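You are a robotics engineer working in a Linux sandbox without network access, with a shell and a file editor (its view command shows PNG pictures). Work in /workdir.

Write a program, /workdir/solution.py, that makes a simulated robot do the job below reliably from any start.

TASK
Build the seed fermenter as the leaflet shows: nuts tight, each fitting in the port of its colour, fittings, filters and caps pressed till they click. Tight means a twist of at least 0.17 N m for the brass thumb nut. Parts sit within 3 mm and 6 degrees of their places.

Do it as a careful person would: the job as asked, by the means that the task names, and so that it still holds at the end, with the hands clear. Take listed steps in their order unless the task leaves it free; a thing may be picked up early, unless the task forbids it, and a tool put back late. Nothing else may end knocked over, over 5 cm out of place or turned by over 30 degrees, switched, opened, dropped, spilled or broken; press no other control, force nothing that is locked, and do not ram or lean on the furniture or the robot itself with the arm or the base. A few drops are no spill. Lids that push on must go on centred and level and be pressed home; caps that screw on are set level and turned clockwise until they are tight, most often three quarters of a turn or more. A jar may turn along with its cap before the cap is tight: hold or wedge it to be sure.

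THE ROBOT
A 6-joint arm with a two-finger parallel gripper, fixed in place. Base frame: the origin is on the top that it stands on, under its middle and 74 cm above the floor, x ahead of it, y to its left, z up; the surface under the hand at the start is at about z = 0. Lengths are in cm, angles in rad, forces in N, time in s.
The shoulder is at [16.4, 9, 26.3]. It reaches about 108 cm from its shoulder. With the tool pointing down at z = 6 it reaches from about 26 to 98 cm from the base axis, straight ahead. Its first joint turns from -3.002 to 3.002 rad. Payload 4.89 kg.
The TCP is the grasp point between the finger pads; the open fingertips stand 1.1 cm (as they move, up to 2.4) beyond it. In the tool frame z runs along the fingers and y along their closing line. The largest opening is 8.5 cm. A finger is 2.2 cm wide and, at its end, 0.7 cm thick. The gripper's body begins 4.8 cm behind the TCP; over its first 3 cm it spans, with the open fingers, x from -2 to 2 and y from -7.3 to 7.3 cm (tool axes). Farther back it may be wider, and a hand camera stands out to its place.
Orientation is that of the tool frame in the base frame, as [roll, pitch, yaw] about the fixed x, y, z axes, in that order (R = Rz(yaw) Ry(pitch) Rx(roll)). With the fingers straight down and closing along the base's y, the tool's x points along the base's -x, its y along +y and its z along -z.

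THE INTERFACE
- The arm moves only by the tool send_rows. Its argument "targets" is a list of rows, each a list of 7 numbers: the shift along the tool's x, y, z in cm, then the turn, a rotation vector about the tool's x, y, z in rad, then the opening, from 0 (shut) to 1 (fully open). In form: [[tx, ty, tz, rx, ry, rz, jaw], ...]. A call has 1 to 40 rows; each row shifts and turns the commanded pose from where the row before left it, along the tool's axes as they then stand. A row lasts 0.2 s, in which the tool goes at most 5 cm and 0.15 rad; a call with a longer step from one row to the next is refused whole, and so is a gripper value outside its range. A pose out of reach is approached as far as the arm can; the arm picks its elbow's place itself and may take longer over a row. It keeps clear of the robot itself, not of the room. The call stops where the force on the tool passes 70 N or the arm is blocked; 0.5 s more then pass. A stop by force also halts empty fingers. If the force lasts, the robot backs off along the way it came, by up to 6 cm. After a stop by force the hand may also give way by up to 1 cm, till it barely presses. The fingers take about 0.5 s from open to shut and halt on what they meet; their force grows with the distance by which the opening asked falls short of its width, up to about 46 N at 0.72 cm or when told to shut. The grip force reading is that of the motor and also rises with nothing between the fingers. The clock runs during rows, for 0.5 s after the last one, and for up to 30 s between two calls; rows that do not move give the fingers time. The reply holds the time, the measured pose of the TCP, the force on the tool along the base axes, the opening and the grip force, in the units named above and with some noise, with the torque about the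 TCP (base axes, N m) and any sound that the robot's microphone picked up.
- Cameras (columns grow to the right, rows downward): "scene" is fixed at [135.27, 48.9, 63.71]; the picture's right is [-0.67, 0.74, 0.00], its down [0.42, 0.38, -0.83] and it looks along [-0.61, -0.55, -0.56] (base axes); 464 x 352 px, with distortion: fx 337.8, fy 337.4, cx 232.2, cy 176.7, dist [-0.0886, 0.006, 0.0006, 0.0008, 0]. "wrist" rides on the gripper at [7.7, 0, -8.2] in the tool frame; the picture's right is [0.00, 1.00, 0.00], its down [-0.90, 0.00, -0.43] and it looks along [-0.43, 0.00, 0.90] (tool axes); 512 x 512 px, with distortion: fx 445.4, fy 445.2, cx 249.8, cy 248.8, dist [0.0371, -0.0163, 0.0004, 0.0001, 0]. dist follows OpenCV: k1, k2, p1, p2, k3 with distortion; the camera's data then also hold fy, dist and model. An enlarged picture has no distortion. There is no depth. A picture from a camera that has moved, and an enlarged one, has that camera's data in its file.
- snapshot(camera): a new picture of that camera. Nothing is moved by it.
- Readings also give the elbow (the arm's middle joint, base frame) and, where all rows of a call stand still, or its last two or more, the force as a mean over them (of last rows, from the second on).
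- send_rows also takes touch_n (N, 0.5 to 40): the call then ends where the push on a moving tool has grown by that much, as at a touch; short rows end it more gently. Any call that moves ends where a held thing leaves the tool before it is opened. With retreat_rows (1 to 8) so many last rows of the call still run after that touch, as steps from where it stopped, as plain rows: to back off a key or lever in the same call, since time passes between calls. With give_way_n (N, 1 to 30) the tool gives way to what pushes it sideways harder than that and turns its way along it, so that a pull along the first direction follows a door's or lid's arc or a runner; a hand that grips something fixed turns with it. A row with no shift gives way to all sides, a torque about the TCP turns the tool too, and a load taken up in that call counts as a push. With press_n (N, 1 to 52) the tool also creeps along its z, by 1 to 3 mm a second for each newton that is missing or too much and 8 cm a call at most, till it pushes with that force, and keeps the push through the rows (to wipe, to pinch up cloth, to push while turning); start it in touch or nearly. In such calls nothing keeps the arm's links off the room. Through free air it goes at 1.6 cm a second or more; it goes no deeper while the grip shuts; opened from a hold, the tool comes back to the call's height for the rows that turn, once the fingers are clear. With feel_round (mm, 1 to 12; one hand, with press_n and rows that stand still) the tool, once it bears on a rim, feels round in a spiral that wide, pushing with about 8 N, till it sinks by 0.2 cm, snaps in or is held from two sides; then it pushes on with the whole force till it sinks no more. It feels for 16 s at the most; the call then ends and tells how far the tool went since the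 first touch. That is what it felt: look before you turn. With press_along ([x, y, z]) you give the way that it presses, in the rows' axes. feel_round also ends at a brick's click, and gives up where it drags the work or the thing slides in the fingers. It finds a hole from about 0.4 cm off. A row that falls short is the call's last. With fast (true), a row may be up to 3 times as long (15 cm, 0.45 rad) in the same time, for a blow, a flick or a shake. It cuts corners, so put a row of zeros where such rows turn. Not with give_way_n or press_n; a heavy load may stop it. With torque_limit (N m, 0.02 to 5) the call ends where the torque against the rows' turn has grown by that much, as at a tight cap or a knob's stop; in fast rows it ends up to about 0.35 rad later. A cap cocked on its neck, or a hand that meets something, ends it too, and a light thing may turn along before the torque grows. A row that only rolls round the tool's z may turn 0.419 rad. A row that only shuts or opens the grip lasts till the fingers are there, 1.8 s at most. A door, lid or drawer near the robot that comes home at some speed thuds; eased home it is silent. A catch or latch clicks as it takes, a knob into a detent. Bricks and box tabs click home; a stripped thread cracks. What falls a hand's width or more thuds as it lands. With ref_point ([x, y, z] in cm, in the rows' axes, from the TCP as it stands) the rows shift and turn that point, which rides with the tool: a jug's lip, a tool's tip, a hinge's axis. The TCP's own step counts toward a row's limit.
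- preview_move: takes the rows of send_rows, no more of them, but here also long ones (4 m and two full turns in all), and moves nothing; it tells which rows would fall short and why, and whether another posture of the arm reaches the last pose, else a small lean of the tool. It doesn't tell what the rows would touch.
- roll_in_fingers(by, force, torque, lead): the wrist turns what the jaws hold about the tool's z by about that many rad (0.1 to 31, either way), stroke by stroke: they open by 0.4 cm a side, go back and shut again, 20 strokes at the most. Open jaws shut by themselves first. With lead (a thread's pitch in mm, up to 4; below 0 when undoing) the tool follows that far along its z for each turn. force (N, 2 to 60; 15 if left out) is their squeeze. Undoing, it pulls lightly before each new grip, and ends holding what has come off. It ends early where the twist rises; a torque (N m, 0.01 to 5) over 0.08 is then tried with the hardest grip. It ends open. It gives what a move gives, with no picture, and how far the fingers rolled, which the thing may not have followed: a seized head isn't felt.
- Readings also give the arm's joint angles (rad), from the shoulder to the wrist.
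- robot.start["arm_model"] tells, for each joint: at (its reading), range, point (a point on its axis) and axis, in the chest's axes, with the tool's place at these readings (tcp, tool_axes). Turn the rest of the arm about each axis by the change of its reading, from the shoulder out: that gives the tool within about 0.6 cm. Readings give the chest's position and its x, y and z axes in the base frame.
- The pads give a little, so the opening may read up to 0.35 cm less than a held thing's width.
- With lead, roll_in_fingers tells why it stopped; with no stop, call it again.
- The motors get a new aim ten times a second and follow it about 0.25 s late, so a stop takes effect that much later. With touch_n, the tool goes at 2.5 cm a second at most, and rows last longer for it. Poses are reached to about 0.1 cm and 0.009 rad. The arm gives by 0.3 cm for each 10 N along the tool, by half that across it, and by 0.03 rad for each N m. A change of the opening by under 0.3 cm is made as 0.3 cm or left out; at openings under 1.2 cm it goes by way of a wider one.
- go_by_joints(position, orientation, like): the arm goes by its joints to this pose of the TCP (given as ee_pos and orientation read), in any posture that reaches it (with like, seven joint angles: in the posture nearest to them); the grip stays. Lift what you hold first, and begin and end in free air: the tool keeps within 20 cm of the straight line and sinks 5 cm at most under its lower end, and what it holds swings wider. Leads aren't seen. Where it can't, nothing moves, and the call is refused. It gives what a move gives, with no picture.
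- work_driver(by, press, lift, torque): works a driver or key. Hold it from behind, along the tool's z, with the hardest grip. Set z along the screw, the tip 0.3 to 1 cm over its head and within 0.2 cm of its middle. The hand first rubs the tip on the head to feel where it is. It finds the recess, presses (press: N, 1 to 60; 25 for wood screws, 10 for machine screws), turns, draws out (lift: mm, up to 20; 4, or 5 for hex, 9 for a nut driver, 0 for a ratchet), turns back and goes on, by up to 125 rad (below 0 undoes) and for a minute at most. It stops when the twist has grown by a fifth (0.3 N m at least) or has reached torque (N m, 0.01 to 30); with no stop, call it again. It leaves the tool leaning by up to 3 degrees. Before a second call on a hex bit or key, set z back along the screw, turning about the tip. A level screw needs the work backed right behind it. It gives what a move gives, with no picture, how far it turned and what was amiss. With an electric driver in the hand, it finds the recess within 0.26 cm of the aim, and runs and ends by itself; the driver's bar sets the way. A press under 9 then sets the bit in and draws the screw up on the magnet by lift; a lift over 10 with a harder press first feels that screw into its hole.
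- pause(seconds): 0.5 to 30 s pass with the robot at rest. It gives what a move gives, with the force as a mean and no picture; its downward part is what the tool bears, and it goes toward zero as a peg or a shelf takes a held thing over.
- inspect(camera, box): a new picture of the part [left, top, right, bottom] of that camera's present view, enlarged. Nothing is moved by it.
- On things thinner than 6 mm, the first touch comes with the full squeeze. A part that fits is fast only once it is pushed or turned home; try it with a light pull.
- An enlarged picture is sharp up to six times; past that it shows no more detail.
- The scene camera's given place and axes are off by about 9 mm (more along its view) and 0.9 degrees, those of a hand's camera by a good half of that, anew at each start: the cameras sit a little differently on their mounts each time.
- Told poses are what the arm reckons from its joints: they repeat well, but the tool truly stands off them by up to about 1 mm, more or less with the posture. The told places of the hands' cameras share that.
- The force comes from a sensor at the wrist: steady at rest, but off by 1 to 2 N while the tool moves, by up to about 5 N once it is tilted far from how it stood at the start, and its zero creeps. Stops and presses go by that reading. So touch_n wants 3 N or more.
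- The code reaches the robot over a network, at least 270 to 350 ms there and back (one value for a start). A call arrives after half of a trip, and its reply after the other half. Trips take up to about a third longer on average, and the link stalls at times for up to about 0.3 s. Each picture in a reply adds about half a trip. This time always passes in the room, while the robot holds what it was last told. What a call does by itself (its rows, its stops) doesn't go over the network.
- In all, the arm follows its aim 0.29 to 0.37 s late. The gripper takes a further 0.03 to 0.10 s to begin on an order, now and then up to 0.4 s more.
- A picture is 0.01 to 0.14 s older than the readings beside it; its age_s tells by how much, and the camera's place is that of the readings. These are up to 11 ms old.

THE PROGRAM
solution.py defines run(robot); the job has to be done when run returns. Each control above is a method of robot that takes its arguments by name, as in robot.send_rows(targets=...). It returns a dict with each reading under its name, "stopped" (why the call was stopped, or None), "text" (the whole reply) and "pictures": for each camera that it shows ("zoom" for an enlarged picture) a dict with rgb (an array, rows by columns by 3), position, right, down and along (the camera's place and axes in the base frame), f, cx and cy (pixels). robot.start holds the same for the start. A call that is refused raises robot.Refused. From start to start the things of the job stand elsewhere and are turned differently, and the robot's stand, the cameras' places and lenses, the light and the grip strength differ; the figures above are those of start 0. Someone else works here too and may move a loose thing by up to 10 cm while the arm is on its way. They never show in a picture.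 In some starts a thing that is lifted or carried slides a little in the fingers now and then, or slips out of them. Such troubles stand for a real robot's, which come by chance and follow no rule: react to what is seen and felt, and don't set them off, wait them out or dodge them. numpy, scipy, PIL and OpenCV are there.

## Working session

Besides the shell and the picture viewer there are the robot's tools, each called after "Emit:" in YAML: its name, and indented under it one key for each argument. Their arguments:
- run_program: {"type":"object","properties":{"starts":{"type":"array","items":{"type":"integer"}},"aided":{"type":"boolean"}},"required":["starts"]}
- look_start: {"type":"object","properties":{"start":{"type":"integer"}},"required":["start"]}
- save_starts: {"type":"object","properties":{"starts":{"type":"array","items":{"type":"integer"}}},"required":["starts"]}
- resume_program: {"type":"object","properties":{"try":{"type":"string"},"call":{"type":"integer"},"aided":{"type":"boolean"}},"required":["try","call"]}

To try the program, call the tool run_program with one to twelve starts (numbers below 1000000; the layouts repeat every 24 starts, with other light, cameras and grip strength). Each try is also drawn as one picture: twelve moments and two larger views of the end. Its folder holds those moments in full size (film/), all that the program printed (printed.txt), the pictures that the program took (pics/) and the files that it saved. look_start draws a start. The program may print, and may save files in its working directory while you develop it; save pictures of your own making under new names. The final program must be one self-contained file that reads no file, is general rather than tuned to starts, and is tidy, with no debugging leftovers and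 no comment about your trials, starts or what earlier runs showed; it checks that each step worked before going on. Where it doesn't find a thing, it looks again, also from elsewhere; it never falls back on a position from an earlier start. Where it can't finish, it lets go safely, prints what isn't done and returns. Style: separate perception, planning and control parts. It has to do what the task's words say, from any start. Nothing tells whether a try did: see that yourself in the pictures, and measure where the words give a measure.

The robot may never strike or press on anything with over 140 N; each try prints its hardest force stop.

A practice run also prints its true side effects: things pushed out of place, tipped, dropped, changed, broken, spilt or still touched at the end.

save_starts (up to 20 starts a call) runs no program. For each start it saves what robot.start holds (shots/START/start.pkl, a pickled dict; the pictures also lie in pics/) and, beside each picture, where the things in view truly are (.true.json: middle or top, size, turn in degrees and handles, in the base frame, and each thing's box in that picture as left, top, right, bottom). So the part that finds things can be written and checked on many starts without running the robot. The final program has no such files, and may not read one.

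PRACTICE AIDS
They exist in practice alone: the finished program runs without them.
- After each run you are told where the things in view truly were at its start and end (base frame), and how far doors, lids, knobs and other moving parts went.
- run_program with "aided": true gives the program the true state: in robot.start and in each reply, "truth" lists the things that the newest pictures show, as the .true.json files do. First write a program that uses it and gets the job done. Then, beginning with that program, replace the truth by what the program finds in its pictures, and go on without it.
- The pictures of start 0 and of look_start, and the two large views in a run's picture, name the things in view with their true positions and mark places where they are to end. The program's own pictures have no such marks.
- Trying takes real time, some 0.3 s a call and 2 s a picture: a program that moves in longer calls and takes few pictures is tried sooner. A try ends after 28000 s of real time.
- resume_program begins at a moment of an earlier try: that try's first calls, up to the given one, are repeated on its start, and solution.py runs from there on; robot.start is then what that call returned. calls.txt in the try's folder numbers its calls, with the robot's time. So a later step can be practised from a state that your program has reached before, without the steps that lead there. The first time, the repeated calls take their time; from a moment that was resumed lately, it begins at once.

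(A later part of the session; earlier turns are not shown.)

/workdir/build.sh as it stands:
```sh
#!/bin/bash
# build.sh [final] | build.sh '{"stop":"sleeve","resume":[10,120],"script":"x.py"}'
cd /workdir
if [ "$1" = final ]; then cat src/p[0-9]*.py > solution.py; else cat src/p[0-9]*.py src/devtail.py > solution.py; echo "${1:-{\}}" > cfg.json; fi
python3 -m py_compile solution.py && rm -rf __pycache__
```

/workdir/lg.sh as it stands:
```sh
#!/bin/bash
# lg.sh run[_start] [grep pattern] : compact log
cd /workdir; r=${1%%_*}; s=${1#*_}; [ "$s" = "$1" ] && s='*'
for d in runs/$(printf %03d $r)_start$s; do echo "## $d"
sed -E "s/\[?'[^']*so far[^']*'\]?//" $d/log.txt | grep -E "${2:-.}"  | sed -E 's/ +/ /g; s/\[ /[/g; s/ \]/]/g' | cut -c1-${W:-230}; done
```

```bash
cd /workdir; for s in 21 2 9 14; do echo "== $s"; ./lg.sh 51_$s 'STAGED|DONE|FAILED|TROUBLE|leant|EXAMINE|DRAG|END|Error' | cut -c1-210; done
```

```text
== 21
## runs/051_start21
[96|169] STAGED exhaust filter [75.752 -13.171 0.] far 10.8
[110|198] STAGED inlet filter [78.735 5.662 -0.019] far 10.8
[124|229] STAGED sample cap [67.657 5.729 0.054] far 9.9
[138|257] STAGED thumb nut [62.782 -6.19 0.019] far 10.0
[157|299] DONE seal ring
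[180|347] DONE head plate
[183|352] !! TROUBLE the thumb nut is not where it was
[196|414] EXAMINE thumb nut [62.7 -6.2 0.8] lean 0 low -0.02 q 0.73 [('brass thumb nut', [62.7, -6.3, 0.9], 0), ('brass thumb nut', [64.3, 16.4, 0.9], 0), ('brass thumb nut', [54.0, 4.2, 0.9], 0)]
[215|473] DONE thumb nut
[234|520] DONE thumb nut
[253|566] DONE thumb nut
[282|698] DONE blanking bung
[309|796] DONE acidity probe
[339|909] DONE oxygen probe
[368|1019] DONE temperature sensor
[401|1142] DONE air sparger
[432|1231] DONE sample pipe
[463|1327] DONE condenser
[466|1333] !! TROUBLE the sample cap is not where it was
[476|1369] EXAMINE sample cap [67.7 5.7 0.8] lean 0 low -0.02 q 0.80 []
[504|1469] DONE sample cap
[507|1473] !! TROUBLE the inlet filter is not where it was
[517|1523] EXAMINE inlet filter [78.8 5.6 1.5] lean 0 low -0.02 q 0.75 []
[546|1625] DONE inlet filter
[549|1630] !! TROUBLE the exhaust filter is not where it was
[566|1743] EXAMINE exhaust filter None q 0.45 []
[570|1776] EXAMINE exhaust filter None q 0.22 []
[584|1907] EXAMINE exhaust filter [75.7 -13.3 1.5] lean 0 low -0.02 q 0.71 []
[626|2041] DONE exhaust filter
[626|2041] END real 2041s
== 2
## runs/051_start2
[95|159] STAGED thumb nut [61.884 4.035 0.026] far 10.2
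[109|189] STAGED exhaust filter [70.133 -10.957 0.012] far 10.8
[123|230] STAGED thumb nut [80.685 -2.132 0.07] far 9.7
[137|260] STAGED thumb nut [68.702 9.475 0.037] far 10.0
[156|302] DONE seal ring
[177|344] DONE head plate
[180|348] !! TROUBLE the thumb nut is not where it was
[201|436] EXAMINE thumb nut [80.7 -2.2 0.8] lean 0 low -0.03 q 0.85 [('brass thumb nut', [68.8, 9.4, 0.9], 0), ('brass thumb nut', [61.9, 4.0, 0.9], 0), ('brass thumb nut', [80.8, -2.2, 0.9], 0)]
[222|496] DONE thumb nut
[225|502] !! TROUBLE the thumb nut is not where it was
[237|549] EXAMINE thumb nut [68.7 9.5 0.8] lean 0 low -0.03 q 0.84 [('brass thumb nut', [68.8, 9.4, 0.9], 0), ('brass thumb nut', [61.9, 4.0, 0.9], 0), ('brass thumb nut', [69.6, -6.6, 15.4], 0)]
[258|609] DONE thumb nut
[261|615] !! TROUBLE the thumb nut is not where it was
[272|663] EXAMINE thumb nut [61.8 4. 0.8] lean 0 low -0.03 q 0.81 [('brass thumb nut', [77.8, 0.9, 15.4], 0), ('brass thumb nut', [61.9, 4.0, 0.9], 0), ('brass thumb nut', [69.6, -6.6, 15.4], 0)]
[292|725] DONE thumb nut
[322|870] DONE blanking bung
[350|982] DONE acidity probe
[380|1095] DONE oxygen probe
[413|1205] DONE temperature sensor
[445|1298] DONE air sparger
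[489|1474] DONE sample pipe
[518|1561] DONE condenser
[544|1670] DONE sample cap
[569|1746] DONE inlet filter
[572|1751] !! TROUBLE the exhaust filter is not where it was
[583|1817] EXAMINE exhaust filter None q 0.20 []
[595|1920] EXAMINE exhaust filter [70.2 -11. 1.5] lean 0 low -0.03 q 0.76 []
[624|2042] DONE exhaust filter
[624|2042] END real 2042s
== 9
## runs/051_start9
[93|165] STAGED thumb nut [61.408 -2.872 -0.024] far 9.8
[107|192] STAGED inlet filter [77.241 -8.558 -0.02] far 10.7
[121|233] STAGED thumb nut [80.33 1.082 0.007] far 9.6
[135|264] STAGED thumb nut [67.237 9.654 0.033] far 10.3
[156|314] DONE seal ring
[179|362] DONE head plate
[182|367] !! TROUBLE the thumb nut is not where it was
[195|435] EXAMINE thumb nut [61.3 -2.9 0.8] lean 0 low -0.03 q 0.77 [('brass thumb nut', [61.2, -2.9, 0.9], 0), ('brass thumb nut', [67.1, 9.7, 0.9], 0), ('brass thumb nut', [80.2, 1.1, 0.9], 0)]
[214|494] DONE thumb nut
[217|499] !! TROUBLE the thumb nut is not where it was
[227|538] EXAMINE thumb nut None q 0.29 [('brass thumb nut', [71.4, -6.6, 15.4], 0), ('brass thumb nut', [67.1, 9.7, 0.9], 0), ('brass thumb nut', [80.2, 1.1, 0.9], 0)]
[240|603] EXAMINE thumb nut None q 0.28 [('brass thumb nut', [71.4, -6.6, 15.4], 0), ('brass thumb nut', [67.1, 9.7, 0.9], 0), ('brass thumb nut', [80.2, 1.1, 0.9], 0)]
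[248|654] EXAMINE thumb nut None q 0.28 [('brass thumb nut', [71.4, -6.6, 15.4], 0), ('brass thumb nut', [67.1, 9.7, 0.9], 0), ('brass thumb nut', [80.2, 1.1, 0.9], 0)]
[256|702] EXAMINE thumb nut None q 0.19 [('brass thumb nut', [71.4, -6.6, 15.4], 0), ('brass thumb nut', [67.1, 9.7, 0.9], 0), ('brass thumb nut', [80.2, 1.1, 0.9], 0)]
[264|754] EXAMINE thumb nut [80.4 1.1 0.8] lean 0 low -0.03 q 0.78 [('brass thumb nut', [71.4, -6.6, 15.4], 0), ('brass thumb nut', [67.1, 9.7, 0.9], 0), ('brass thumb nut', [80.2, 1.1, 0.9], 0)]
[283|814] DONE thumb nut
[286|820] !! TROUBLE the thumb nut is not where it was
[297|863] EXAMINE thumb nut [67.2 9.7 0.8] lean 0 low -0.03 q 0.79 [('brass thumb nut', [71.4, -6.6, 15.4], 0), ('brass thumb nut', [67.1, 9.7, 0.9], 0), ('brass thumb nut', [76.2, 3.5, 15.4], 0)]
[316|919] DONE thumb nut
[346|1057] DONE blanking bung
[377|1165] DONE acidity probe
[406|1258] DONE oxygen probe
[435|1349] DONE temperature sensor
[466|1457] DONE air sparger
[497|1553] DONE sample pipe
[531|1651] DONE condenser
[555|1724] DONE sample cap
[558|1730] !! TROUBLE the inlet filter is not where it was
[573|1804] EXAMINE inlet filter [77.3 -8.6 1.5] lean 0 low -0.03 q 0.82 []
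[617|1991] DONE inlet filter
[643|2058] DONE exhaust filter
[643|2058] END real 2058s
== 14
## runs/051_start14
[104|169] STAGED sample cap [79.384 -0.353 0.077] far 9.8
[118|199] STAGED thumb nut [68.539 8.945 0.065] far 9.5
[132|231] STAGED thumb nut [59.43 -2.481 -0.008] far 10.3
[146|258] STAGED exhaust filter [67.625 -11.3 0.006] far 11.0
[167|302] DONE seal ring
[188|345] DONE head plate
[191|350] !! TROUBLE the thumb nut is not where it was
[203|402] EXAMINE thumb nut [59.3 -2.4 0.8] lean 0 low -0.03 q 0.69 [('brass thumb nut', [68.4, 8.7, 0.9], 0), ('brass thumb nut', [53.3, 5.0, 0.9], 0), ('brass thumb nut', [59.3, -2.7, 0.9], 0)]
[203|410] DRAG thumb nut (array([58.62 , -1.164, 3.856]), array([0.415, -0.718, -0.559]), array([-2. , 3.464, 0.])) 2s
[219|478] EXAMINE thumb nut [58.7 -1.8 1.] lean 52 low -0.04 q 0.83 [('brass thumb nut', [68.4, 8.7, 0.9], 0), ('brass thumb nut', [53.3, 5.0, 0.9], 0), ('brass thumb nut', [58.6, -2.0, 1.0], 52)]
[219|481] DRAG thumb nut (array([58.088, -0.752, 4.757]), array([0.372, -0.644, -0.669]), array([-0.695, 3.939, 0.])) 2s
[235|546] EXAMINE thumb nut [58.6 -1.8 1.] lean 51 low -0.04 q 0.75 [('brass thumb nut', [68.4, 8.7, 0.9], 0), ('brass thumb nut', [53.3, 5.0, 0.9], 0), ('brass thumb nut', [58.6, -2.1, 1.0], 51)]
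[235|550] DRAG thumb nut (array([58.065, -0.805, 4.746]), array([0.372, -0.644, -0.669]), array([-0.695, 3.939, 0.])) 2s
[251|617] EXAMINE thumb nut [59.3 -2.5 0.8] lean 0 low -0.03 q 0.86 [('brass thumb nut', [68.4, 8.7, 0.9], 0), ('brass thumb nut', [53.3, 5.0, 0.9], 0), ('brass thumb nut', [59.2, -2.7, 0.9], 0)]
[251|624] DRAG thumb nut (array([58.588, -1.213, 3.856]), array([0.415, -0.718, -0.559]), array([-2. , 3.464, 0.])) 2s
[267|691] EXAMINE thumb nut [58.7 -1.7 1.] lean 51 low -0.04 q 0.81 [('brass thumb nut', [68.4, 8.7, 0.9], 0), ('brass thumb nut', [53.3, 5.0, 0.9], 0), ('brass thumb nut', [58.6, -2.0, 1.0], 51)]
[290|744] DONE thumb nut
[293|748] !! TROUBLE the thumb nut is not where it was
[306|804] EXAMINE thumb nut [68.5 9. 0.8] lean 0 low -0.03 q 0.76 [('brass thumb nut', [68.4, 8.7, 0.9], 0), ('brass thumb nut', [53.3, 5.0, 0.9], 0), ('brass thumb nut', [70.0, -7.4, 15.4], 0)]
[325|859] DONE thumb nut
[344|901] DONE thumb nut
[398|1215] DONE blanking bung
[428|1316] DONE acidity probe
[456|1418] DONE oxygen probe
[484|1493] DONE temperature sensor
[510|1580] DONE air sparger
[560|1762] DONE sample pipe
[587|1838] DONE condenser
[590|1844] !! TROUBLE the sample cap is not where it was
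[608|1902] EXAMINE sample cap [79.3 -0.4 0.8] lean 0 low -0.03 q 0.72 []
[635|2003] DONE sample cap
[662|2074] DONE inlet filter
[665|2079] !! TROUBLE the exhaust filter is not where it was
[678|2172] EXAMINE exhaust filter [67.6 -11.3 1.5] lean 0 low -0.03 q 0.87 []
[706|2268] DONE exhaust filter
[706|2268] END real 2268s
```

```bash
cd /workdir && ./build.sh final && awk 'length > 120' solution.py | wc -l && wc -l solution.py && python3 - <<'E'
import ast,re,collections
s=open('solution.py').read()
t=ast.parse(s)
names=set()
for n in ast.walk(t):
    if isinstance(n,(ast.FunctionDef,ast.ClassDef)): names.add(n.name)
    if isinstance(n,ast.Name) and isinstance(n.ctx,ast.Store): names.add(n.id)
    if isinstance(n,ast.Attribute) and isinstance(n.ctx,ast.Store): names.add(n.attr)
    if isinstance(n,ast.alias): names.add(n.asname or n.name)
    if isinstance(n,ast.arg): names.add(n.arg)
print([n for n in names if len(re.findall(r'\b'+re.escape(n)+r'\b',s))<2])
print(re.findall(r'.*(?:open\(|pickle|truth|trial|earlier run|start \d).*',s))
E
cat src/p0_head.py src/p4_control.py
```

```text
0
2284 solution.py
[]
[]
"""Builds the seed fermenter of the leaflet.

The program has five parts: what is known of the parts, perception (their edges are fitted to pictures
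of the wrist camera), planning (reach and clearance), control (moves and touches) and the job itself.
Lengths are in cm, angles in rad, forces in N. A pose is a 4 x 4 matrix, in the base frame unless named otherwise.
"""
from dataclasses import dataclass
from functools import cached_property
from itertools import product, repeat

import cv2
import numpy as np
from scipy.optimize import linear_sum_assignment
from scipy.spatial.distance import cdist
from scipy.spatial.transform import Rotation

UP = np.array([0.0, 0.0, 1.0])
inverse, norm = np.linalg.inv, np.linalg.norm


class Trouble(Exception):
    """A step did not work out."""


class Lost(Trouble):
    """A thing is nowhere to be found."""


class Missing(Trouble):
    """A thing is not where it was last seen."""

    def __init__(self, thing, how='is not where it was'):
        super().__init__(f'the {thing.kind.name} {how}')
        self.thing = thing


def turn(vector):
    return cv2.Rodrigues(np.array(vector, float))[0]


def turn_between(a, b):
    """Rotation vector, in the base axes, that takes pose a's axes to pose b's."""
    return Rotation.from_matrix(b[:3, :3] @ a[:3, :3].T).as_rotvec()


def frame(position=(0, 0, 0), axes=np.eye(3)):
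    pose = np.eye(4)
    pose[:3, :3], pose[:3, 3] = axes, position
    return pose


def upright(position, yaw=0.0):
    return frame(position, turn(yaw * UP))


def moved(pose, shift=(0, 0, 0), spin=(0, 0, 0), pivot=None):
    """The pose turned about the pivot (its own origin if none is given), then shifted."""
    pivot = pose[:3, 3] if pivot is None else pivot
    axes = turn(spin)
    return frame(pivot + axes @ (pose[:3, 3] - pivot) + shift, axes @ pose[:3, :3])


def apply(pose, points):
    return np.asarray(points, float) @ pose[:3, :3].T + pose[:3, 3]


def unit(vector):
    return np.asarray(vector, float) / max(norm(vector), 1e-9)


def polar(radius, angle):
    return radius * np.cos(angle), radius * np.sin(angle)


def wrap(angle, period=2 * np.pi):
    return (angle + period / 2) % period - period / 2


def yaw_of(pose):
    return np.arctan2(pose[1, 0] - pose[0, 1], pose[0, 0] + pose[1, 1])


def levelled(pose):
    """Only the pose's place and turn on the bench."""
    return upright(pose[:3, 3] * (1, 1, 0), yaw_of(pose))


def lean_of(pose):
    """Rotation vector that stands the pose's z axis upright."""
    return unit(np.cross(pose[:3, 2], UP)) * np.arccos(np.clip(pose[2, 2], -1, 1))


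# ------------------------------------------------------------------------------------------------
# Control
# ------------------------------------------------------------------------------------------------

FULL_OPENING = 8.5
SIDE_GIVE = 0.015   # how far the arm gives sideways for each newton
WRIST_SWING = 2.95  # how far the wrist rolls either way


class Arm:
    """Moves the tool, and keeps its pose in the frame in which the wrist camera's place is told."""

    def __init__(self, robot):
        self.robot = robot
        self.offset, self.idle_force, self.told_mount = np.zeros(3), np.zeros(3), MOUNT
        self.reply = self.pose = self.opening = None
        self.clicked = False
        self.note(robot.start)
        self.jaw = min(self.opening / FULL_OPENING, 1.0)

    @property
    def roll(self):
        return self.reply['joint angles'][-1]

    @property
    def push(self):
        """The force on the tool, less what it read when it last settled in free air."""
        return self.reply['force'] - self.idle_force

    def call(self, control, **arguments):
        """Calls one of the robot's controls, and listens for a click."""
        try:
            reply = getattr(self.robot, control)(**arguments)
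        except self.robot.Refused as refusal:
            raise Trouble(f'the robot refused a call: {refusal}') from None
        self.clicked |= 'snap' in reply['text'].partition('heard:')[2]
        return reply

    def note(self, reply):
        """Takes over the readings of a move. Returns why it was stopped, or None."""
        self.reply, self.opening = reply, reply['opening']
        self.pose = frame(reply['ee_pos'] + self.offset, Rotation.from_euler('xyz', reply['orientation']).as_matrix())
        return reply.get('stopped')

    def match_readings(self):
        """Rolls the wrist, to learn how the camera's told place follows from the tool's.

        Part of the gap between them turns with the hand, and a small part does not.
        """
        rows, gaps = [np.eye(3, 6) / 4], [np.zeros(3)]
        for roll in np.linspace(-2.8, 2.8, 9):
            self.twist(roll - self.roll)
            picture = self.call('snapshot', camera='wrist')['pictures']['wrist']
            rows.append(np.c_[np.eye(3), self.pose[:3, :3]])
            gaps.append(np.subtract(picture['position'], self.reply['ee_pos']))
        self.offset, place = np.linalg.lstsq(np.vstack(rows), np.concatenate(gaps), rcond=None)[0].reshape(2, 3)
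        self.told_mount = frame(place, MOUNT[:3, :3])
        self.note(self.reply)

    def correct(self, pose):
        """Takes over the finer reading of the pose that comes with a picture."""
        self.offset += 0.1 * (pose - self.pose)[:3, 3]
        self.pose = pose

    def send(self, rows, **options):
        """Returns why the rows were stopped, or None."""
        for first in range(0, len(rows), 40):
            targets = [[*map(float, row), self.jaw] for row in rows[first:first + 40]]
            stopped = self.note(self.call('send_rows', targets=targets, **options))
            if stopped:
                return stopped
        return None

    def follow(self, poses, stride=4.5, **options):
        """Goes straight from one of the poses to the next, by rows of this length at most."""
        rows, here, last = [], self.pose, self.pose
        for pose in poses:
            shift, spin = (pose - last)[:3, 3], turn_between(last, pose)
            count = int(max(norm(shift) / stride, norm(spin) / 0.145)) + 1
            for share in np.arange(1, count + 1) / count:
                goal, axes = moved(last, share * shift, share * spin), here[:3, :3]
                step, twist = np.round((goal - here)[:3, 3] @ axes, 2), np.round(turn_between(here, goal) @ axes, 3)
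                rows.append(np.r_[step, twist])
                here = here @ frame(step, turn(twist))
            last = pose
        return self.send(rows, **options)

    def shift(self, step, stride=4.5, **options):
        return self.follow([moved(self.pose, step)], stride, **options)

    def settle(self, pose):
        """Comes down on the pose, which is in free air, from just above it."""
        stopped = self.follow([moved(pose, height * UP) for height in (0.8, 0.4, 0.2, 0)], touch_n=12)
        if stopped:
            raise Trouble(f'the hand was stopped in what seemed free air: {stopped}')
        self.idle_force = np.array(self.reply['force'])

    def grip(self, opening):
        self.jaw = float(np.clip(opening / FULL_OPENING, 0, 1))
        self.send(np.zeros((2, 6)))

    def feel_in(self):
        """Feels for the way into a hole under the load, and pushes lightly till it sinks no more."""
        self.send(np.zeros((2, 6)), press_n=8, feel_round=3, press_along=[float(v) for v in -self.pose[2, :3]])

    def press(self, most, depth=np.inf):
        """Presses down by steps, yielding sideways, till it clicks, is this deep or pushes this hard; then eases."""
        start, sent = self.pose, np.zeros(3)
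        for _ in range(int(most / 4) + 2):
            if self.clicked or self.push[2] > most or (start - self.pose)[2, 3] > depth:
                break
            step = SIDE_GIVE * self.push * (1, 1, 0) - 0.25 * UP
            if self.shift(step):
                return
            sent += step
        if self.push[2] > 3:
            self.shift(0.85 * ((self.pose - start)[:3, 3] - sent))

    def twist(self, angle, advance=0.0, **options):
        """Advances along the tool's axis, then rolls the wrist by the angle."""
        count = int(abs(angle) / 0.41) + 1
        return self.send([(0, 0, advance, 0, 0, 0)] * bool(advance) + [(0, 0, 0, 0, 0, angle / count)] * count,
                         **options)

    def tighten(self, torque):
        """Turns the nut between the fingers till the twist rises to the torque. Tells whether it did."""
        stopped = self.note(self.call('roll_in_fingers', by=6.0, force=15, torque=torque, lead=10 * THREAD_PITCH))
        self.jaw = self.opening / FULL_OPENING
        return 'rose to the torque' in (stopped or '')
```

```bash
cd /workdir && cat src/p3_plan.py
```

```text
# ------------------------------------------------------------------------------------------------
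# Planning
# ------------------------------------------------------------------------------------------------

UPPER_ARM, FOREARM, SIDESTEP, WRIST, HAND = 42.5, 39.2, 13.4, 10.0, 24.2  # the arm's links
DOWNWARD = np.diag([-1.0, 1.0, -1.0])  # the axes of a tool that points straight down
PLAY = 0.6                             # between each open finger and the part that it is to take
LEAST_ROOM = 0.15                      # between the hand at work and all else
APPROACH, HOVER = 5.0, 3.0             # heights from which the hand comes down on a part, and a part on its seat
DRAG = 4.0                             # how far a part that cannot be taken is drawn at a time
EASY_REACH = 102.0                     # from the first joint's axis, within which a part can be taken
RELOCATION = 16                        # the cost of laying a fallen part elsewhere without standing it up
MID_BENCH, BENCH_EDGE = np.array([70.0, 0.0, 0.0]), 21.0
YAWS = np.radians(np.arange(0, 360, 5))
TILTS = np.radians([0, 5, -5, 10, -10, 15, -15, 20, 24, 28, 31, 34, 37, 40, 43, 46, 50])


def heading(yaw, tilt=0.0):
    """The axes of a tool that points down, turned by yaw and then tilted toward its camera's side."""
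    return turn(yaw * UP) @ turn((0, tilt, 0)) @ DOWNWARD


def holding(kind, yaw, tilt, wall):
    """The tool's pose in a part's frame, holding it with this yaw and tilt, this far beside its axis.

    The less of the part there is to grip, the nearer to its axis the lower corner of a tilted pad is kept.
    """
    axes, sine, cosine = heading(yaw, tilt), abs(np.sin(tilt)), np.cos(tilt)
    corner = min(1.1 * (cosine - sine), max(0.15 * (kind.waist[1] - kind.grip) * cosine / max(sine, 1e-6), 0.3))
    tips = turn(yaw * UP) @ (np.sign(tilt) * (corner - 1.1 * cosine), wall, kind.grip + 1.1 * sine)
    return frame(tips - fingertip(kind.width) * axes[:, 2], axes)


def pad_corners(pose, width):
    """The two corners of the fingertips, midway between the fingers."""
    return apply(pose, [(x, 0, fingertip(width)) for x in (-1.1, 1.1)])


def is_pinch(pose, width, floor):
    """Whether the fingers, at this pose of the tool, close on a level line and clear of the floor."""
    return abs(pose[2, 1]) < 0.07 and pad_corners(pose, width)[:, 2].min() > floor + 0.12


def pinches(thing, yaw, tilt):
    """Tool poses with this yaw and tilt that pinch a fallen thing, each with the length of waist between the pads."""
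    kind, axes, floor = thing.kind, heading(yaw, tilt), thing.lowest
    waist = apply(thing.pose, np.outer(np.linspace(*kind.waist, 31), UP))
    for aside, deep in product(np.arange(-1.5, 1.6, 0.25), np.arange(-0.25, 1.3, 0.25)):
        pose = frame(waist.mean(0) + axes @ (aside, 0, deep - fingertip(kind.width)), axes)
        x, _, z = apply(inverse(pose), waist).T
        length = np.ptp(kind.waist) * np.mean((abs(x) < 1.05) * ramp(fingertip(kind.width) - z, 0, 0.45))
        is_clear = kind.is_plain or apply(inverse(thing.pose), pad_corners(pose, kind.width))[:, 2].min() > kind.grip
        if length > 0.22 and is_clear and is_pinch(pose, kind.width, floor):
            yield pose, length


def upturns(thing):
    """Ways to turn a fallen thing upright, or else nearer to that, or just to lay it elsewhere.

    Each is a cost, the tool's pose in the thing's frame, and the thing's new pose with its heart over the origin.
    """
    kind, axis = thing.kind, thing.pose[:3, 2]
    yaws = YAWS[::6] if abs(axis[2]) > 0.997 else np.arctan2(axis[1], axis[0]) + np.array([0, np.pi])
    for yaw, tilt in product(yaws, np.radians(np.arange(-45, 61, 5))):
        options, lean = list(pinches(thing, yaw, tilt)), np.arctan2(axis[:2] @ polar(1, yaw), axis[2])
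        leans_left = {lean: RELOCATION, 0: 0}
        if not kind.rest:
            leans_left.update({left: 4 * abs(left) for left in (0.15, -0.15, 0.3, -0.3) if abs(left) < abs(lean)})
        if abs(lean) > 1.9:
            leans_left.update({left: 8 + abs(left) for left in (1.1, -1.1, 1.45, -1.45, 1.75, -1.75)})
        for left, price in leans_left.items():
            swing, hangs = wrap(left - lean), kind.rest and not left
            if not options or not -0.8 < tilt + swing < 1.05 + 0.3 * bool(hangs):
                continue
            axes = turn((0, swing, 0)) @ turn(-yaw * UP) @ thing.pose[:3, :3]
            axes = axes if left else turn(lean_of(frame(axes=axes))) @ axes
            pose = frame(-axes @ kind.heart * (1, 1, 0), axes)
            pose[2, 3] = 0 if hangs else -Thing(kind, pose).lowest
            ways = []
            for tool, length in options:
                grasp = inverse(thing.pose) @ tool
                drop = max((0.5 if hangs else 0.1) - pad_corners(pose @ grasp, kind.width)[:, 2].min(), 0)
                cost = price + 3 * max(1.6 - length, 0) ** 2 + 4 * drop + 0.5 * (tilt ** 2 + (tilt + swing) ** 2)
                ways += [(cost, grasp, moved(pose, drop * UP))] * int(drop <= (0 if hangs else 0.6))
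            yield from sorted(ways, key=lambda way: way[0])[:1]


def beads(a, b, radius, count):
    """Balls (x, y, z, radius) in a row."""
    return np.c_[np.linspace(a, b, count), np.full(count, radius)]


def hand_balls(opening):
    """Balls that fill the finger pads, and balls that fill the rest of the hand, in the tool frame."""
    half, tip = opening / 2, fingertip(opening)
    pads, rest = [], [beads((0, 0, -10.6), (0, 0, -HAND - 3), 4.6, 8), beads((8.2, 0, -9.3), (4, 0, -13), 2.4, 4)]
    for side in (1, -1):
        rest.append(beads((-4.6, 0.8 * side, -9.6), (-4.6, 0.8 * side, -11.6), 1.6, 2))
        pads += [beads((x, side * (half + 0.38), tip - 0.36), (x, side * (half + 0.38), tip - 3.5), 0.42, 7)
                 for x in (-0.78, -0.26, 0.26, 0.78)]
        knuckle = 5.6 + 0.07 * opening
        for x in (-0.8, 0.8):
            links = [(x, side * (half + 0.7), tip - 3.2), (x, side * (half + 2.5), tip - 5.1),
                     (x, side * knuckle, -6.6)]
            rest += [beads(links[0], links[1], 0.7, 4), beads(links[1], links[2], 0.8, 6),
                     beads(links[2], (x, side * 3, -8.6), 1.2, 3),
                     beads((1.5 * x, side * (half + 0.8), tip - 4.5), (1.5 * x, side * 1.3, -7.8), 0.8, 6)]
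    return np.vstack(pads), np.vstack(rest)


def carried(pose, balls):
    return np.c_[apply(pose, balls[:, :3]), balls[:, 3]]


def gap_between(balls, others):
    return (cdist(balls[:, :3], others[:, :3]) - balls[:, 3:] - others[:, 3]).min()


class Linkage:
    """The arm's kinematics, with its elbow up and its wrist as at the start."""

    def __init__(self, start):
        model = start['arm_model']
        self.base = np.add(start['chest position'], model['point'][0])
        self.limits = np.delete(model['range'], 2, 0) + [0.04, -0.04]
        self.limits[0, 0], self.limits[2, 0] = -1.6, 0.14

    def chain(self, joints):
        """The tool's pose at these joint angles, and balls that fill the forearm, its bulky end, wrist and trunk."""
        ahead, left = np.r_[polar(1, joints[0]), 0], np.r_[polar(1, joints[0] + np.pi / 2), 0]
        pitch = joints[1] + joints[2] - joints[3]
        upper, fore, up, out = (np.sin(angle) * ahead + np.cos(angle) * UP
                                for angle in (joints[1], joints[1] + joints[2], pitch, pitch + np.pi / 2))
        elbow = self.base + UPPER_ARM * upper
        wrist = elbow + FOREARM * fore
        corner = wrist + SIDESTEP * left
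        z = np.cos(joints[4]) * left - np.sin(joints[4]) * up
        x = -np.cos(joints[5]) * out - np.sin(joints[5]) * np.cross(z, out)
        return (frame(corner + WRIST * out + HAND * z, np.c_[x, np.cross(z, x), z]),
                np.vstack([beads(elbow, wrist, 4.6, 20), beads(elbow, elbow + 14 * left, 7.0, 3)]),
                beads(wrist - 4.5 * fore - left, wrist + 4 * fore - left, 6.6, 4),
                np.vstack([beads(wrist - 2 * left, corner, 4.8, 7),
                           beads(corner - 2 * out, corner + WRIST * out, 4.8, 6)]),
                np.vstack([beads(self.base * (1, 1, 0), self.base + 2 * UP, 8.0, 8),
                           beads(self.base, self.base + 16 * left, 7.0, 5),
                           beads(self.base + 14 * left, elbow + 14 * left, 6.0, 12)]))

    def solve(self, pose, strict=True):
        """The joint angles for this pose; None if it is out of reach, unless the nearest ones will do."""
        x, z = pose[:3, 0], pose[:3, 2]
        centre = pose[:3, 3] - HAND * z - self.base
        swing = np.arctan2(centre[1], centre[0]) - np.arcsin(min(SIDESTEP / np.hypot(*centre[:2]), 1))
        ahead, left = np.r_[polar(1, swing), 0], np.r_[polar(1, swing + np.pi / 2), 0]
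        out = unit(np.cross(z, left))
        far, high = (centre - WRIST * out) @ ahead, (centre - WRIST * out)[2]
        bend = np.arccos(np.clip((far ** 2 + high ** 2 - UPPER_ARM ** 2 - FOREARM ** 2)
                                 / (2 * UPPER_ARM * FOREARM), -1, 1))
        lean = np.arctan2(far, high) - np.arctan2(FOREARM * np.sin(bend), UPPER_ARM + FOREARM * np.cos(bend))
        joints = np.array([swing, lean, bend, lean + bend - np.arctan2(-out[2], out @ ahead), np.arccos(z @ left),
                           np.arctan2(-x @ np.cross(z, out), -x @ out)])
        within = (joints >= self.limits[:, 0]).all() and (joints <= self.limits[:, 1]).all()
        return joints if within or not strict else None


class Planner:
    """Chooses poses and paths that are in reach and clear of the things and of the furniture."""

    def __init__(self, linkage, things):
        self.linkage, self.things = linkage, things
        self.hands = {}

    def gap_to_things(self, balls, ignore=()):
        return min((thing.gaps(balls).min() for thing in self.things if thing.pose is not None and thing not in ignore),
                   default=np.inf)

    @staticmethod
    def gap_to_furniture(balls):
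        """The bench lies under the work; the pegboard and the leaflet's sloping stand are to the right of it."""
        x, y, z, radius = balls.T
        leaflet = np.max([68 - x, 0.87 * (y + 19 + 0.55 * z), z - 30], 0)
        return (np.min([z, y + 43, leaflet], 0) - radius).min()

    def is_on_bench(self, point):
        return (22 < point[0] < 124 and point[1] < BENCH_EDGE
                and self.gap_to_furniture(np.array([(*point[:2], 1, 0)])) > 0)

    def room(self, joints, opening, ignore=(), load=None):
        """The least gap between the arm, with its load (thing, pose in the tool frame), and all else."""
        opening = round(opening, 1)
        if opening not in self.hands:
            self.hands[opening] = hand_balls(opening)
        pose, forearm, housing, wrist, trunk = self.linkage.chain(joints)
        pads, hand = (carried(pose, balls) for balls in self.hands[opening])
        if load:
            thing, held = load
            hand, ignore = np.vstack([hand, carried(pose @ held, thing.kind.skin)]), (thing, *ignore)
        balls = np.vstack([forearm, housing, wrist, hand])
        return min(self.gap_to_things(np.vstack([balls, pads]), ignore), self.gap_to_furniture(balls),
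                   (pads[:, 2] - pads[:, 3]).min() + 0.6,
                   gap_between(np.vstack([wrist, hand]), trunk) - 1.5, gap_between(hand, forearm) - 3.1)

    def room_over(self, pose, heights, opening, ignore=()):
        """The least gap with the tool at these heights over the pose; negative where one is out of reach."""
        solutions = [self.linkage.solve(moved(pose, height * UP)) for height in heights]
        if any(joints is None for joints in solutions) or np.ptp([joints[5] for joints in solutions]) > 1:
            return -1.0
        return min(self.room(joints, opening, ignore) for joints in solutions)

    def rise(self, pose, height, back=0.0):
        """Joint angles on the way from the pose up to this height, with the tool drawn in toward the base if need be.

        The tool first backs out this far along its axis.
        """
        inward = unit((self.linkage.base - pose[:3, 3]) * [1, 1, 0])
        own, pose = self.linkage.solve(pose, strict=False), pose @ frame(-back * UP)
        way, climb = [own], max(height - pose[2, 3], 0)
        for up in np.linspace(0, climb, int(np.ceil(climb / 4)) + 1)[0 if back else 1:]:
            for drawn in np.arange(0, 20, 1.0):
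                joints = self.linkage.solve(moved(pose, up * UP + drawn * inward), strict=False)
                if joints[2] >= min(self.linkage.limits[2, 0], own[2]):
                    break
            way.append(np.r_[joints[:5], own[5]])
        return way

    def rows(self, first, last):
        """How many rows a move between these joint angles takes."""
        poses = [self.linkage.chain(joints)[0] for joints in np.linspace(first, last, 6)]
        paces = [max(norm((b - a)[:3, 3]) / 4.3, norm(turn_between(a, b)) / 0.14) for a, b in zip(poses, poses[1:])]
        return int(np.ceil(5 * max(paces) - 0.05))

    def route(self, start, goal, opening, load=None):
        """Poses that lead from the start to the goal, over the top of whatever is between them."""
        first, last = self.linkage.solve(start, strict=False), self.linkage.solve(goal)
        if last is None:
            raise Trouble('a pose is out of reach')
        at_ends = min(self.room(first, opening, load=load), self.room(last, opening, load=load))
        lowest = min(start[2, 3], goal[2, 3])
        if norm((goal - start)[:2, 3]) > 14:
            tops = [thing.highest for thing in self.things
                    if thing.pose is not None and not (load and thing is load[0])]
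            hanging = apply(load[1], load[0].kind.bottom * UP)[2] if load else 0
            lowest = max(tops + [STUD_TOP]) + max(hanging, 2.4) + 2.5
        detour = np.r_[self.linkage.solve(frame(MID_BENCH + (-10, 0, 34), DOWNWARD))[:5], (first[5] + last[5]) / 2]

        def path(corners):
            return [joints for a, b in zip(corners, corners[1:])
                    for joints in np.linspace(a, b, 2 * self.rows(a, b) + 1)[1:]]

        def is_clear(corners, wanted):
            return all(self.room(joints, opening, load=load) >= min(wanted, at_ends - 0.15) for joints in path(corners))

        def way_out(pose, height, wanted):
            """As much as is clear of a way up, for a hand that cannot rise straight to the height."""
            ways = [self.rise(pose, height, back) for back in (0, 4, 8)]
            ways = [way[:1 + [*map(is_clear, zip(way, way[1:]), repeat(wanted)), False].index(False)] for way in ways]
            return max(ways, key=lambda way: self.linkage.chain(way[-1])[0][2, 3])

        for is_plain, via, wanted, height in product((True, False), ([], [detour]), (1.5, 0.6, 0.1),
                                                     lowest + np.arange(0, 24, 3)):
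            up, down = (self.rise(pose, height) if is_plain else way_out(pose, height, wanted)
                        for pose in (start, goal))
            corners = up + via + down[::-1]
            if is_clear(corners, wanted):
                return [self.linkage.chain(joints)[0] for joints in path(corners)[1:-1:2]] + [goal]
        raise Trouble('there is no clear way')

    def viewpoint(self, point, distance, yaw, slant, opening, load=None, unhidden=False):
        """A clear pose from which the camera looks at the point, with about this yaw and slant from the vertical.

        With unhidden, poses from which no known thing is in the line of sight come first.
        """
        yaw_changes = sorted(np.radians(np.arange(-180, 180, 20)), key=abs)
        for must_see, farther, yaw_change, slant_change in product([True] * unhidden + [False], (0, 1, 2), yaw_changes,
                                                                   (0, -0.2, -0.4, 0.2, 0.45)):
            axes = heading(yaw + yaw_change, CAMERA_PITCH - slant - slant_change - 0.2 * farther)
            pose = frame(point - axes @ apply(MOUNT, (0, 0, distance + 5 * farther)), axes)
            sight = axes @ MOUNT[:3, 2]
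            if must_see and self.gap_to_things(beads(point - 3 * sight, point - distance * sight, 1.2, 25)) < 0:
                continue
            joints = self.linkage.solve(pose)
            is_off_base = norm((pose[:3, 3] - self.linkage.base)[:2]) > 22
            if joints is not None and is_off_base and self.room(joints, opening, load=load) > 2:
                return pose
        raise Trouble('there is no place to look from')

    def rate(self, pose, heights, opening, ignore):
        """The wrist's roll at this pose, and a cost that grows as room or reach run short at these heights over it."""
        joints = self.linkage.solve(pose)
        room = -1.0 if joints is None else self.room_over(pose, heights, opening, ignore)
        if room < LEAST_ROOM:
            return 0.0, np.inf
        return joints[5], 3 * max(1 - room, 0) + 4 * max(0.4 - joints[2], 0) + 3 * max(abs(joints[5]) - 2.8, 0)

    def stance(self, point, opening, ignore, roll):
        """The roomiest pose that points the tool straight down at the point; roll is the wrist's present one."""
        poses = [frame(point, heading(yaw)) for yaw in YAWS]
        rolls, costs = np.array([self.rate(pose, (0, 2), opening, ignore) for pose in poses]).T
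        if costs.min() == np.inf:
            raise Trouble('there is no room for the hand')
        return poses[np.argmin(costs + 0.3 * abs(rolls - roll))]

    def grasp(self, thing, goal, heights, roll):
        """Chooses how to hold a thing from its top, so that it can go to the goal.

        heights are those over the goal that the tool must pass; roll is the wrist's present one.
        Returns the tool's pose in the thing's frame and the turn that the thing gets at the goal, or None.
        """
        kind, opening = thing.kind, thing.kind.width + 2 * PLAY
        spins = YAWS[None, :] - YAWS[:, None]
        unfit = np.where(abs(wrap(spins, kind.period or YAWS[1])) < 0.01, 0, np.inf)
        lifts = (0, 2.5, max(APPROACH, 1.5 - kind.bottom))
        chosen, lowest, floor = None, np.inf, thing.lowest
        for tilt, wall in product(TILTS, {kind.wall, -kind.wall}):
            price = 1.5 * bool(tilt) + 6 * abs(tilt)
            if price >= lowest:
                continue
            grasps = [holding(kind, yaw, tilt, wall) for yaw in YAWS]
            rolls, costs = np.array([self.rate(thing.pose @ grasp, lifts, opening, (thing,))
                                     if is_pinch(thing.pose @ grasp, kind.width, floor) else (0, np.inf)
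                                     for grasp in grasps]).T
            if price + costs.min() < lowest:
                ends, more = np.array([self.rate(goal @ grasp, heights, opening, (thing,)) for grasp in grasps]).T
                total = (price + (costs + 0.1 * abs(rolls - roll))[:, None] + more
                         + 0.1 * abs(ends - rolls[:, None]) + unfit)
                best = np.unravel_index(total.argmin(), total.shape)
                if total[best] < lowest:
                    chosen, lowest = (grasps[best[0]], spins[best]), total[best]
        return chosen

    def free_places(self, thing, bench):
        """Places well back from the edge with the most room round them, the nearer to the thing the better."""
        places = np.array([(x, y, bench) for x in np.arange(44, 95, 5.0) for y in np.arange(-10, 11, 5.0)])
        room = [min(self.gap_to_things(beads(place + UP, place + 8 * UP, 0, 2), (thing,)),
                    BENCH_EDGE - 6 - place[1], 12) for place in places]
        return places[np.argsort(0.04 * norm(places - thing.middle, axis=1) - room)[:6]]

    def can_lie(self, thing, pose):
        """Whether the thing, in this pose, would be well on the bench and clear of the others."""
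        skin = carried(pose, thing.kind.skin)
        return skin[:, 1].max() < BENCH_EDGE - 3 and self.gap_to_things(skin, (thing,)) > 1

    def can_rest(self, thing, bench):
        """Whether the thing, in its pose, would neither float nor sink into the bench or another part."""
        kind = thing.kind
        skin, heart = carried(thing.pose, kind.skin), carried(thing.pose, np.array([(kind.wall, 0, kind.heart[2], 0)]))
        racks = [other for other in self.things if other.kind is RACK]
        is_apart = self.gap_to_things(heart, racks) > 0.2 and thing.lowest > bench - 0.42
        return is_apart and min(self.gap_to_things(skin), thing.lowest - bench) < 1

    def resting_place(self, thing, held, pose, bench):
        """Where to put down a thing that is held like this: in the pose, if the hand has room there, or else nearby."""
        places = [pose[:3, 3] * (1, 1, 0)] + list(self.free_places(thing, bench)) * (not Thing(thing.kind, pose).hangs)
        for place, yaw in product(places, sorted(wrap(YAWS[::3]), key=abs)):
            other = moved(pose, (place - pose[:3, 3]) * (1, 1, 0), yaw * UP)
            if self.room_over(other @ inverse(held), (0.3, HOVER), thing.kind.width + 0.8, (thing,)) > 0:
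                return other
        return pose

    def pulls(self, thing):
        """The place on a thing's top by which to draw it, and the best few shifts to where there is room and reach."""
        skin = carried(thing.pose, thing.kind.skin)
        top = skin[skin[:, 2] > thing.highest - 0.2, :3].mean(0)
        top += thing.kind.wall * unit((MID_BENCH - top) * (1, 1, 0)) * (not thing.leans)

        def merit(shift):
            hand = beads(top + shift, top + shift + 8 * UP, 0, 5)
            way = np.vstack([skin + np.r_[share * shift + 0.3 * UP, 0] for share in (0.25, 0.5, 1)])
            room = min(self.gap_to_things(hand, (thing,)), self.gap_to_furniture(hand + (0, 0, 8, 0)), 8)
            beyond = max(norm((thing.middle + shift - self.linkage.base)[:2]) - EASY_REACH, 0)
            return (room - 0.2 * norm(top + shift - MID_BENCH) - 2 * beyond
                    + 10 * min(self.gap_to_things(way, (thing,)), 0))

        return top, sorted((np.r_[polar(DRAG, angle), 0] for angle in YAWS[::4]), key=merit, reverse=True)[:4]

    def drag(self, thing):
        """Chooses how the shut fingers draw a thing over the bench: from behind it, or by its top.

        Returns the tool's pose at the start and its shift from there, or None.
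        """
        top, shifts = self.pulls(thing)

        def behind(shift):
            line = beads(*[(*(top - far * unit(shift))[:2], thing.lowest + 0.9) for far in (0, 14)], 0, 57)
            return line[np.argmax(thing.gaps(line) > 1.5), :3]

        for shift in shifts:
            for point, ignore in [(behind(shift), ())] * bool(thing.leans) + [(top, (thing,))]:
                poses = [frame(point - heading(yaw, tilt) @ (-np.sign(tilt), 0, fingertip(0)), heading(yaw, tilt))
                         for yaw, tilt in product(YAWS[::3], np.radians(np.arange(-24, 70, 8)))]
                costs = [self.rate(pose, (0, 2), 0, ignore)[1] + self.rate(moved(pose, shift), (0, 2), 0, (thing,))[1]
                         + 2 * (1 + pose[2, 2]) for pose in poses]
                if min(costs) < np.inf:
                    return poses[np.argmin(costs)], shift
        return None

    def rake(self, thing, load):
        """Chooses how the end of a long fitting in the hand gets behind a thing, to draw it over the bench.

        Returns the tool's pose at the start and its shift from there, or None.
        """
        (rod, held), (top, shifts) = load, self.pulls(thing)
        shaft = carried(held, beads((rod.kind.bottom + 0.2) * UP, (0, 0, 0), 0.6, 20))
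        heights = np.linspace(thing.lowest + 0.85, max(thing.highest + 0.1, thing.lowest + 0.85), 3)
        for height, shift, tilt, roll in product(heights, shifts, np.radians(np.arange(5, 68, 3)),
                                                 (0.7, -0.7, 1.2, -1.2)):
            axes = heading(np.arctan2(shift[1], shift[0]), tilt) @ turn(roll * UP)
            pose = frame(np.r_[top[:2], height] - axes @ shaft[0, :3], axes)
            while thing.gaps(carried(pose, shaft)).min() < 0.15:
                pose = moved(pose, -0.1 * unit(shift))
            ends = [self.rate(end, (0, HOVER), rod.kind.width, (rod,)) for end in (pose, moved(pose, shift))]
            if (all(abs(wrist) < 2.8 and cost < np.inf for wrist, cost in ends)
                    and self.gap_to_things(carried(pose, shaft), (rod,)) > 0):
                return pose, shift
        return None

    def upturn(self, thing, bench):
        """Chooses how to pick up a fallen thing, and where to stand it, hang it up or lay it across the arm's reach.

        Returns the tool's pose in the thing's frame and the thing's new pose, or None.
        """
        kind, opening = thing.kind, thing.kind.width + 2 * PLAY
        lifts, free = (0, 2.5, max(APPROACH, 1.5 - kind.bottom)), self.free_places(thing, bench)
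        ways, chosen, lowest = sorted(upturns(thing), key=lambda way: way[0]), None, np.inf
        for price, grasp, pose in ways:
            if price >= lowest:
                break
            next_grasps = [way[1] for way in ways[:4] if way[0] < RELOCATION <= price]
            price += self.rate(thing.pose @ grasp, lifts[:2], opening, (thing,))[1]
            hangs = kind.rest and not Thing(kind, pose).leans
            for place, yaw in product([thing.slot[:3, 3]] if hangs else free, YAWS[::3 if hangs else 6]):
                goal = upright(place, yaw) @ pose
                cost = price + 3 * abs(goal[:2, 2] @ unit(place[:2])) * (not next_grasps)
                if cost + 0.3 < lowest and (hangs or self.can_lie(thing, goal)):
                    cost += self.rate(goal @ grasp, lifts, opening, (thing,))[1]
                    if next_grasps and cost < lowest:
                        cost += min(self.rate(goal @ other, lifts[:2], opening + 1, (thing,))[1]
                                    for other in next_grasps)
                    if cost < lowest:
                        chosen, lowest = (grasp, goal), cost
        return chosen
```

```bash
cd /workdir && ./build.sh final && cp solution.py bak/final_r52.py && rm -rf bak/src_r52 && cp -r src bak/src_r52 && tail -3 solution.py
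```

```text
def run(robot):
    Builder(robot).build()
```

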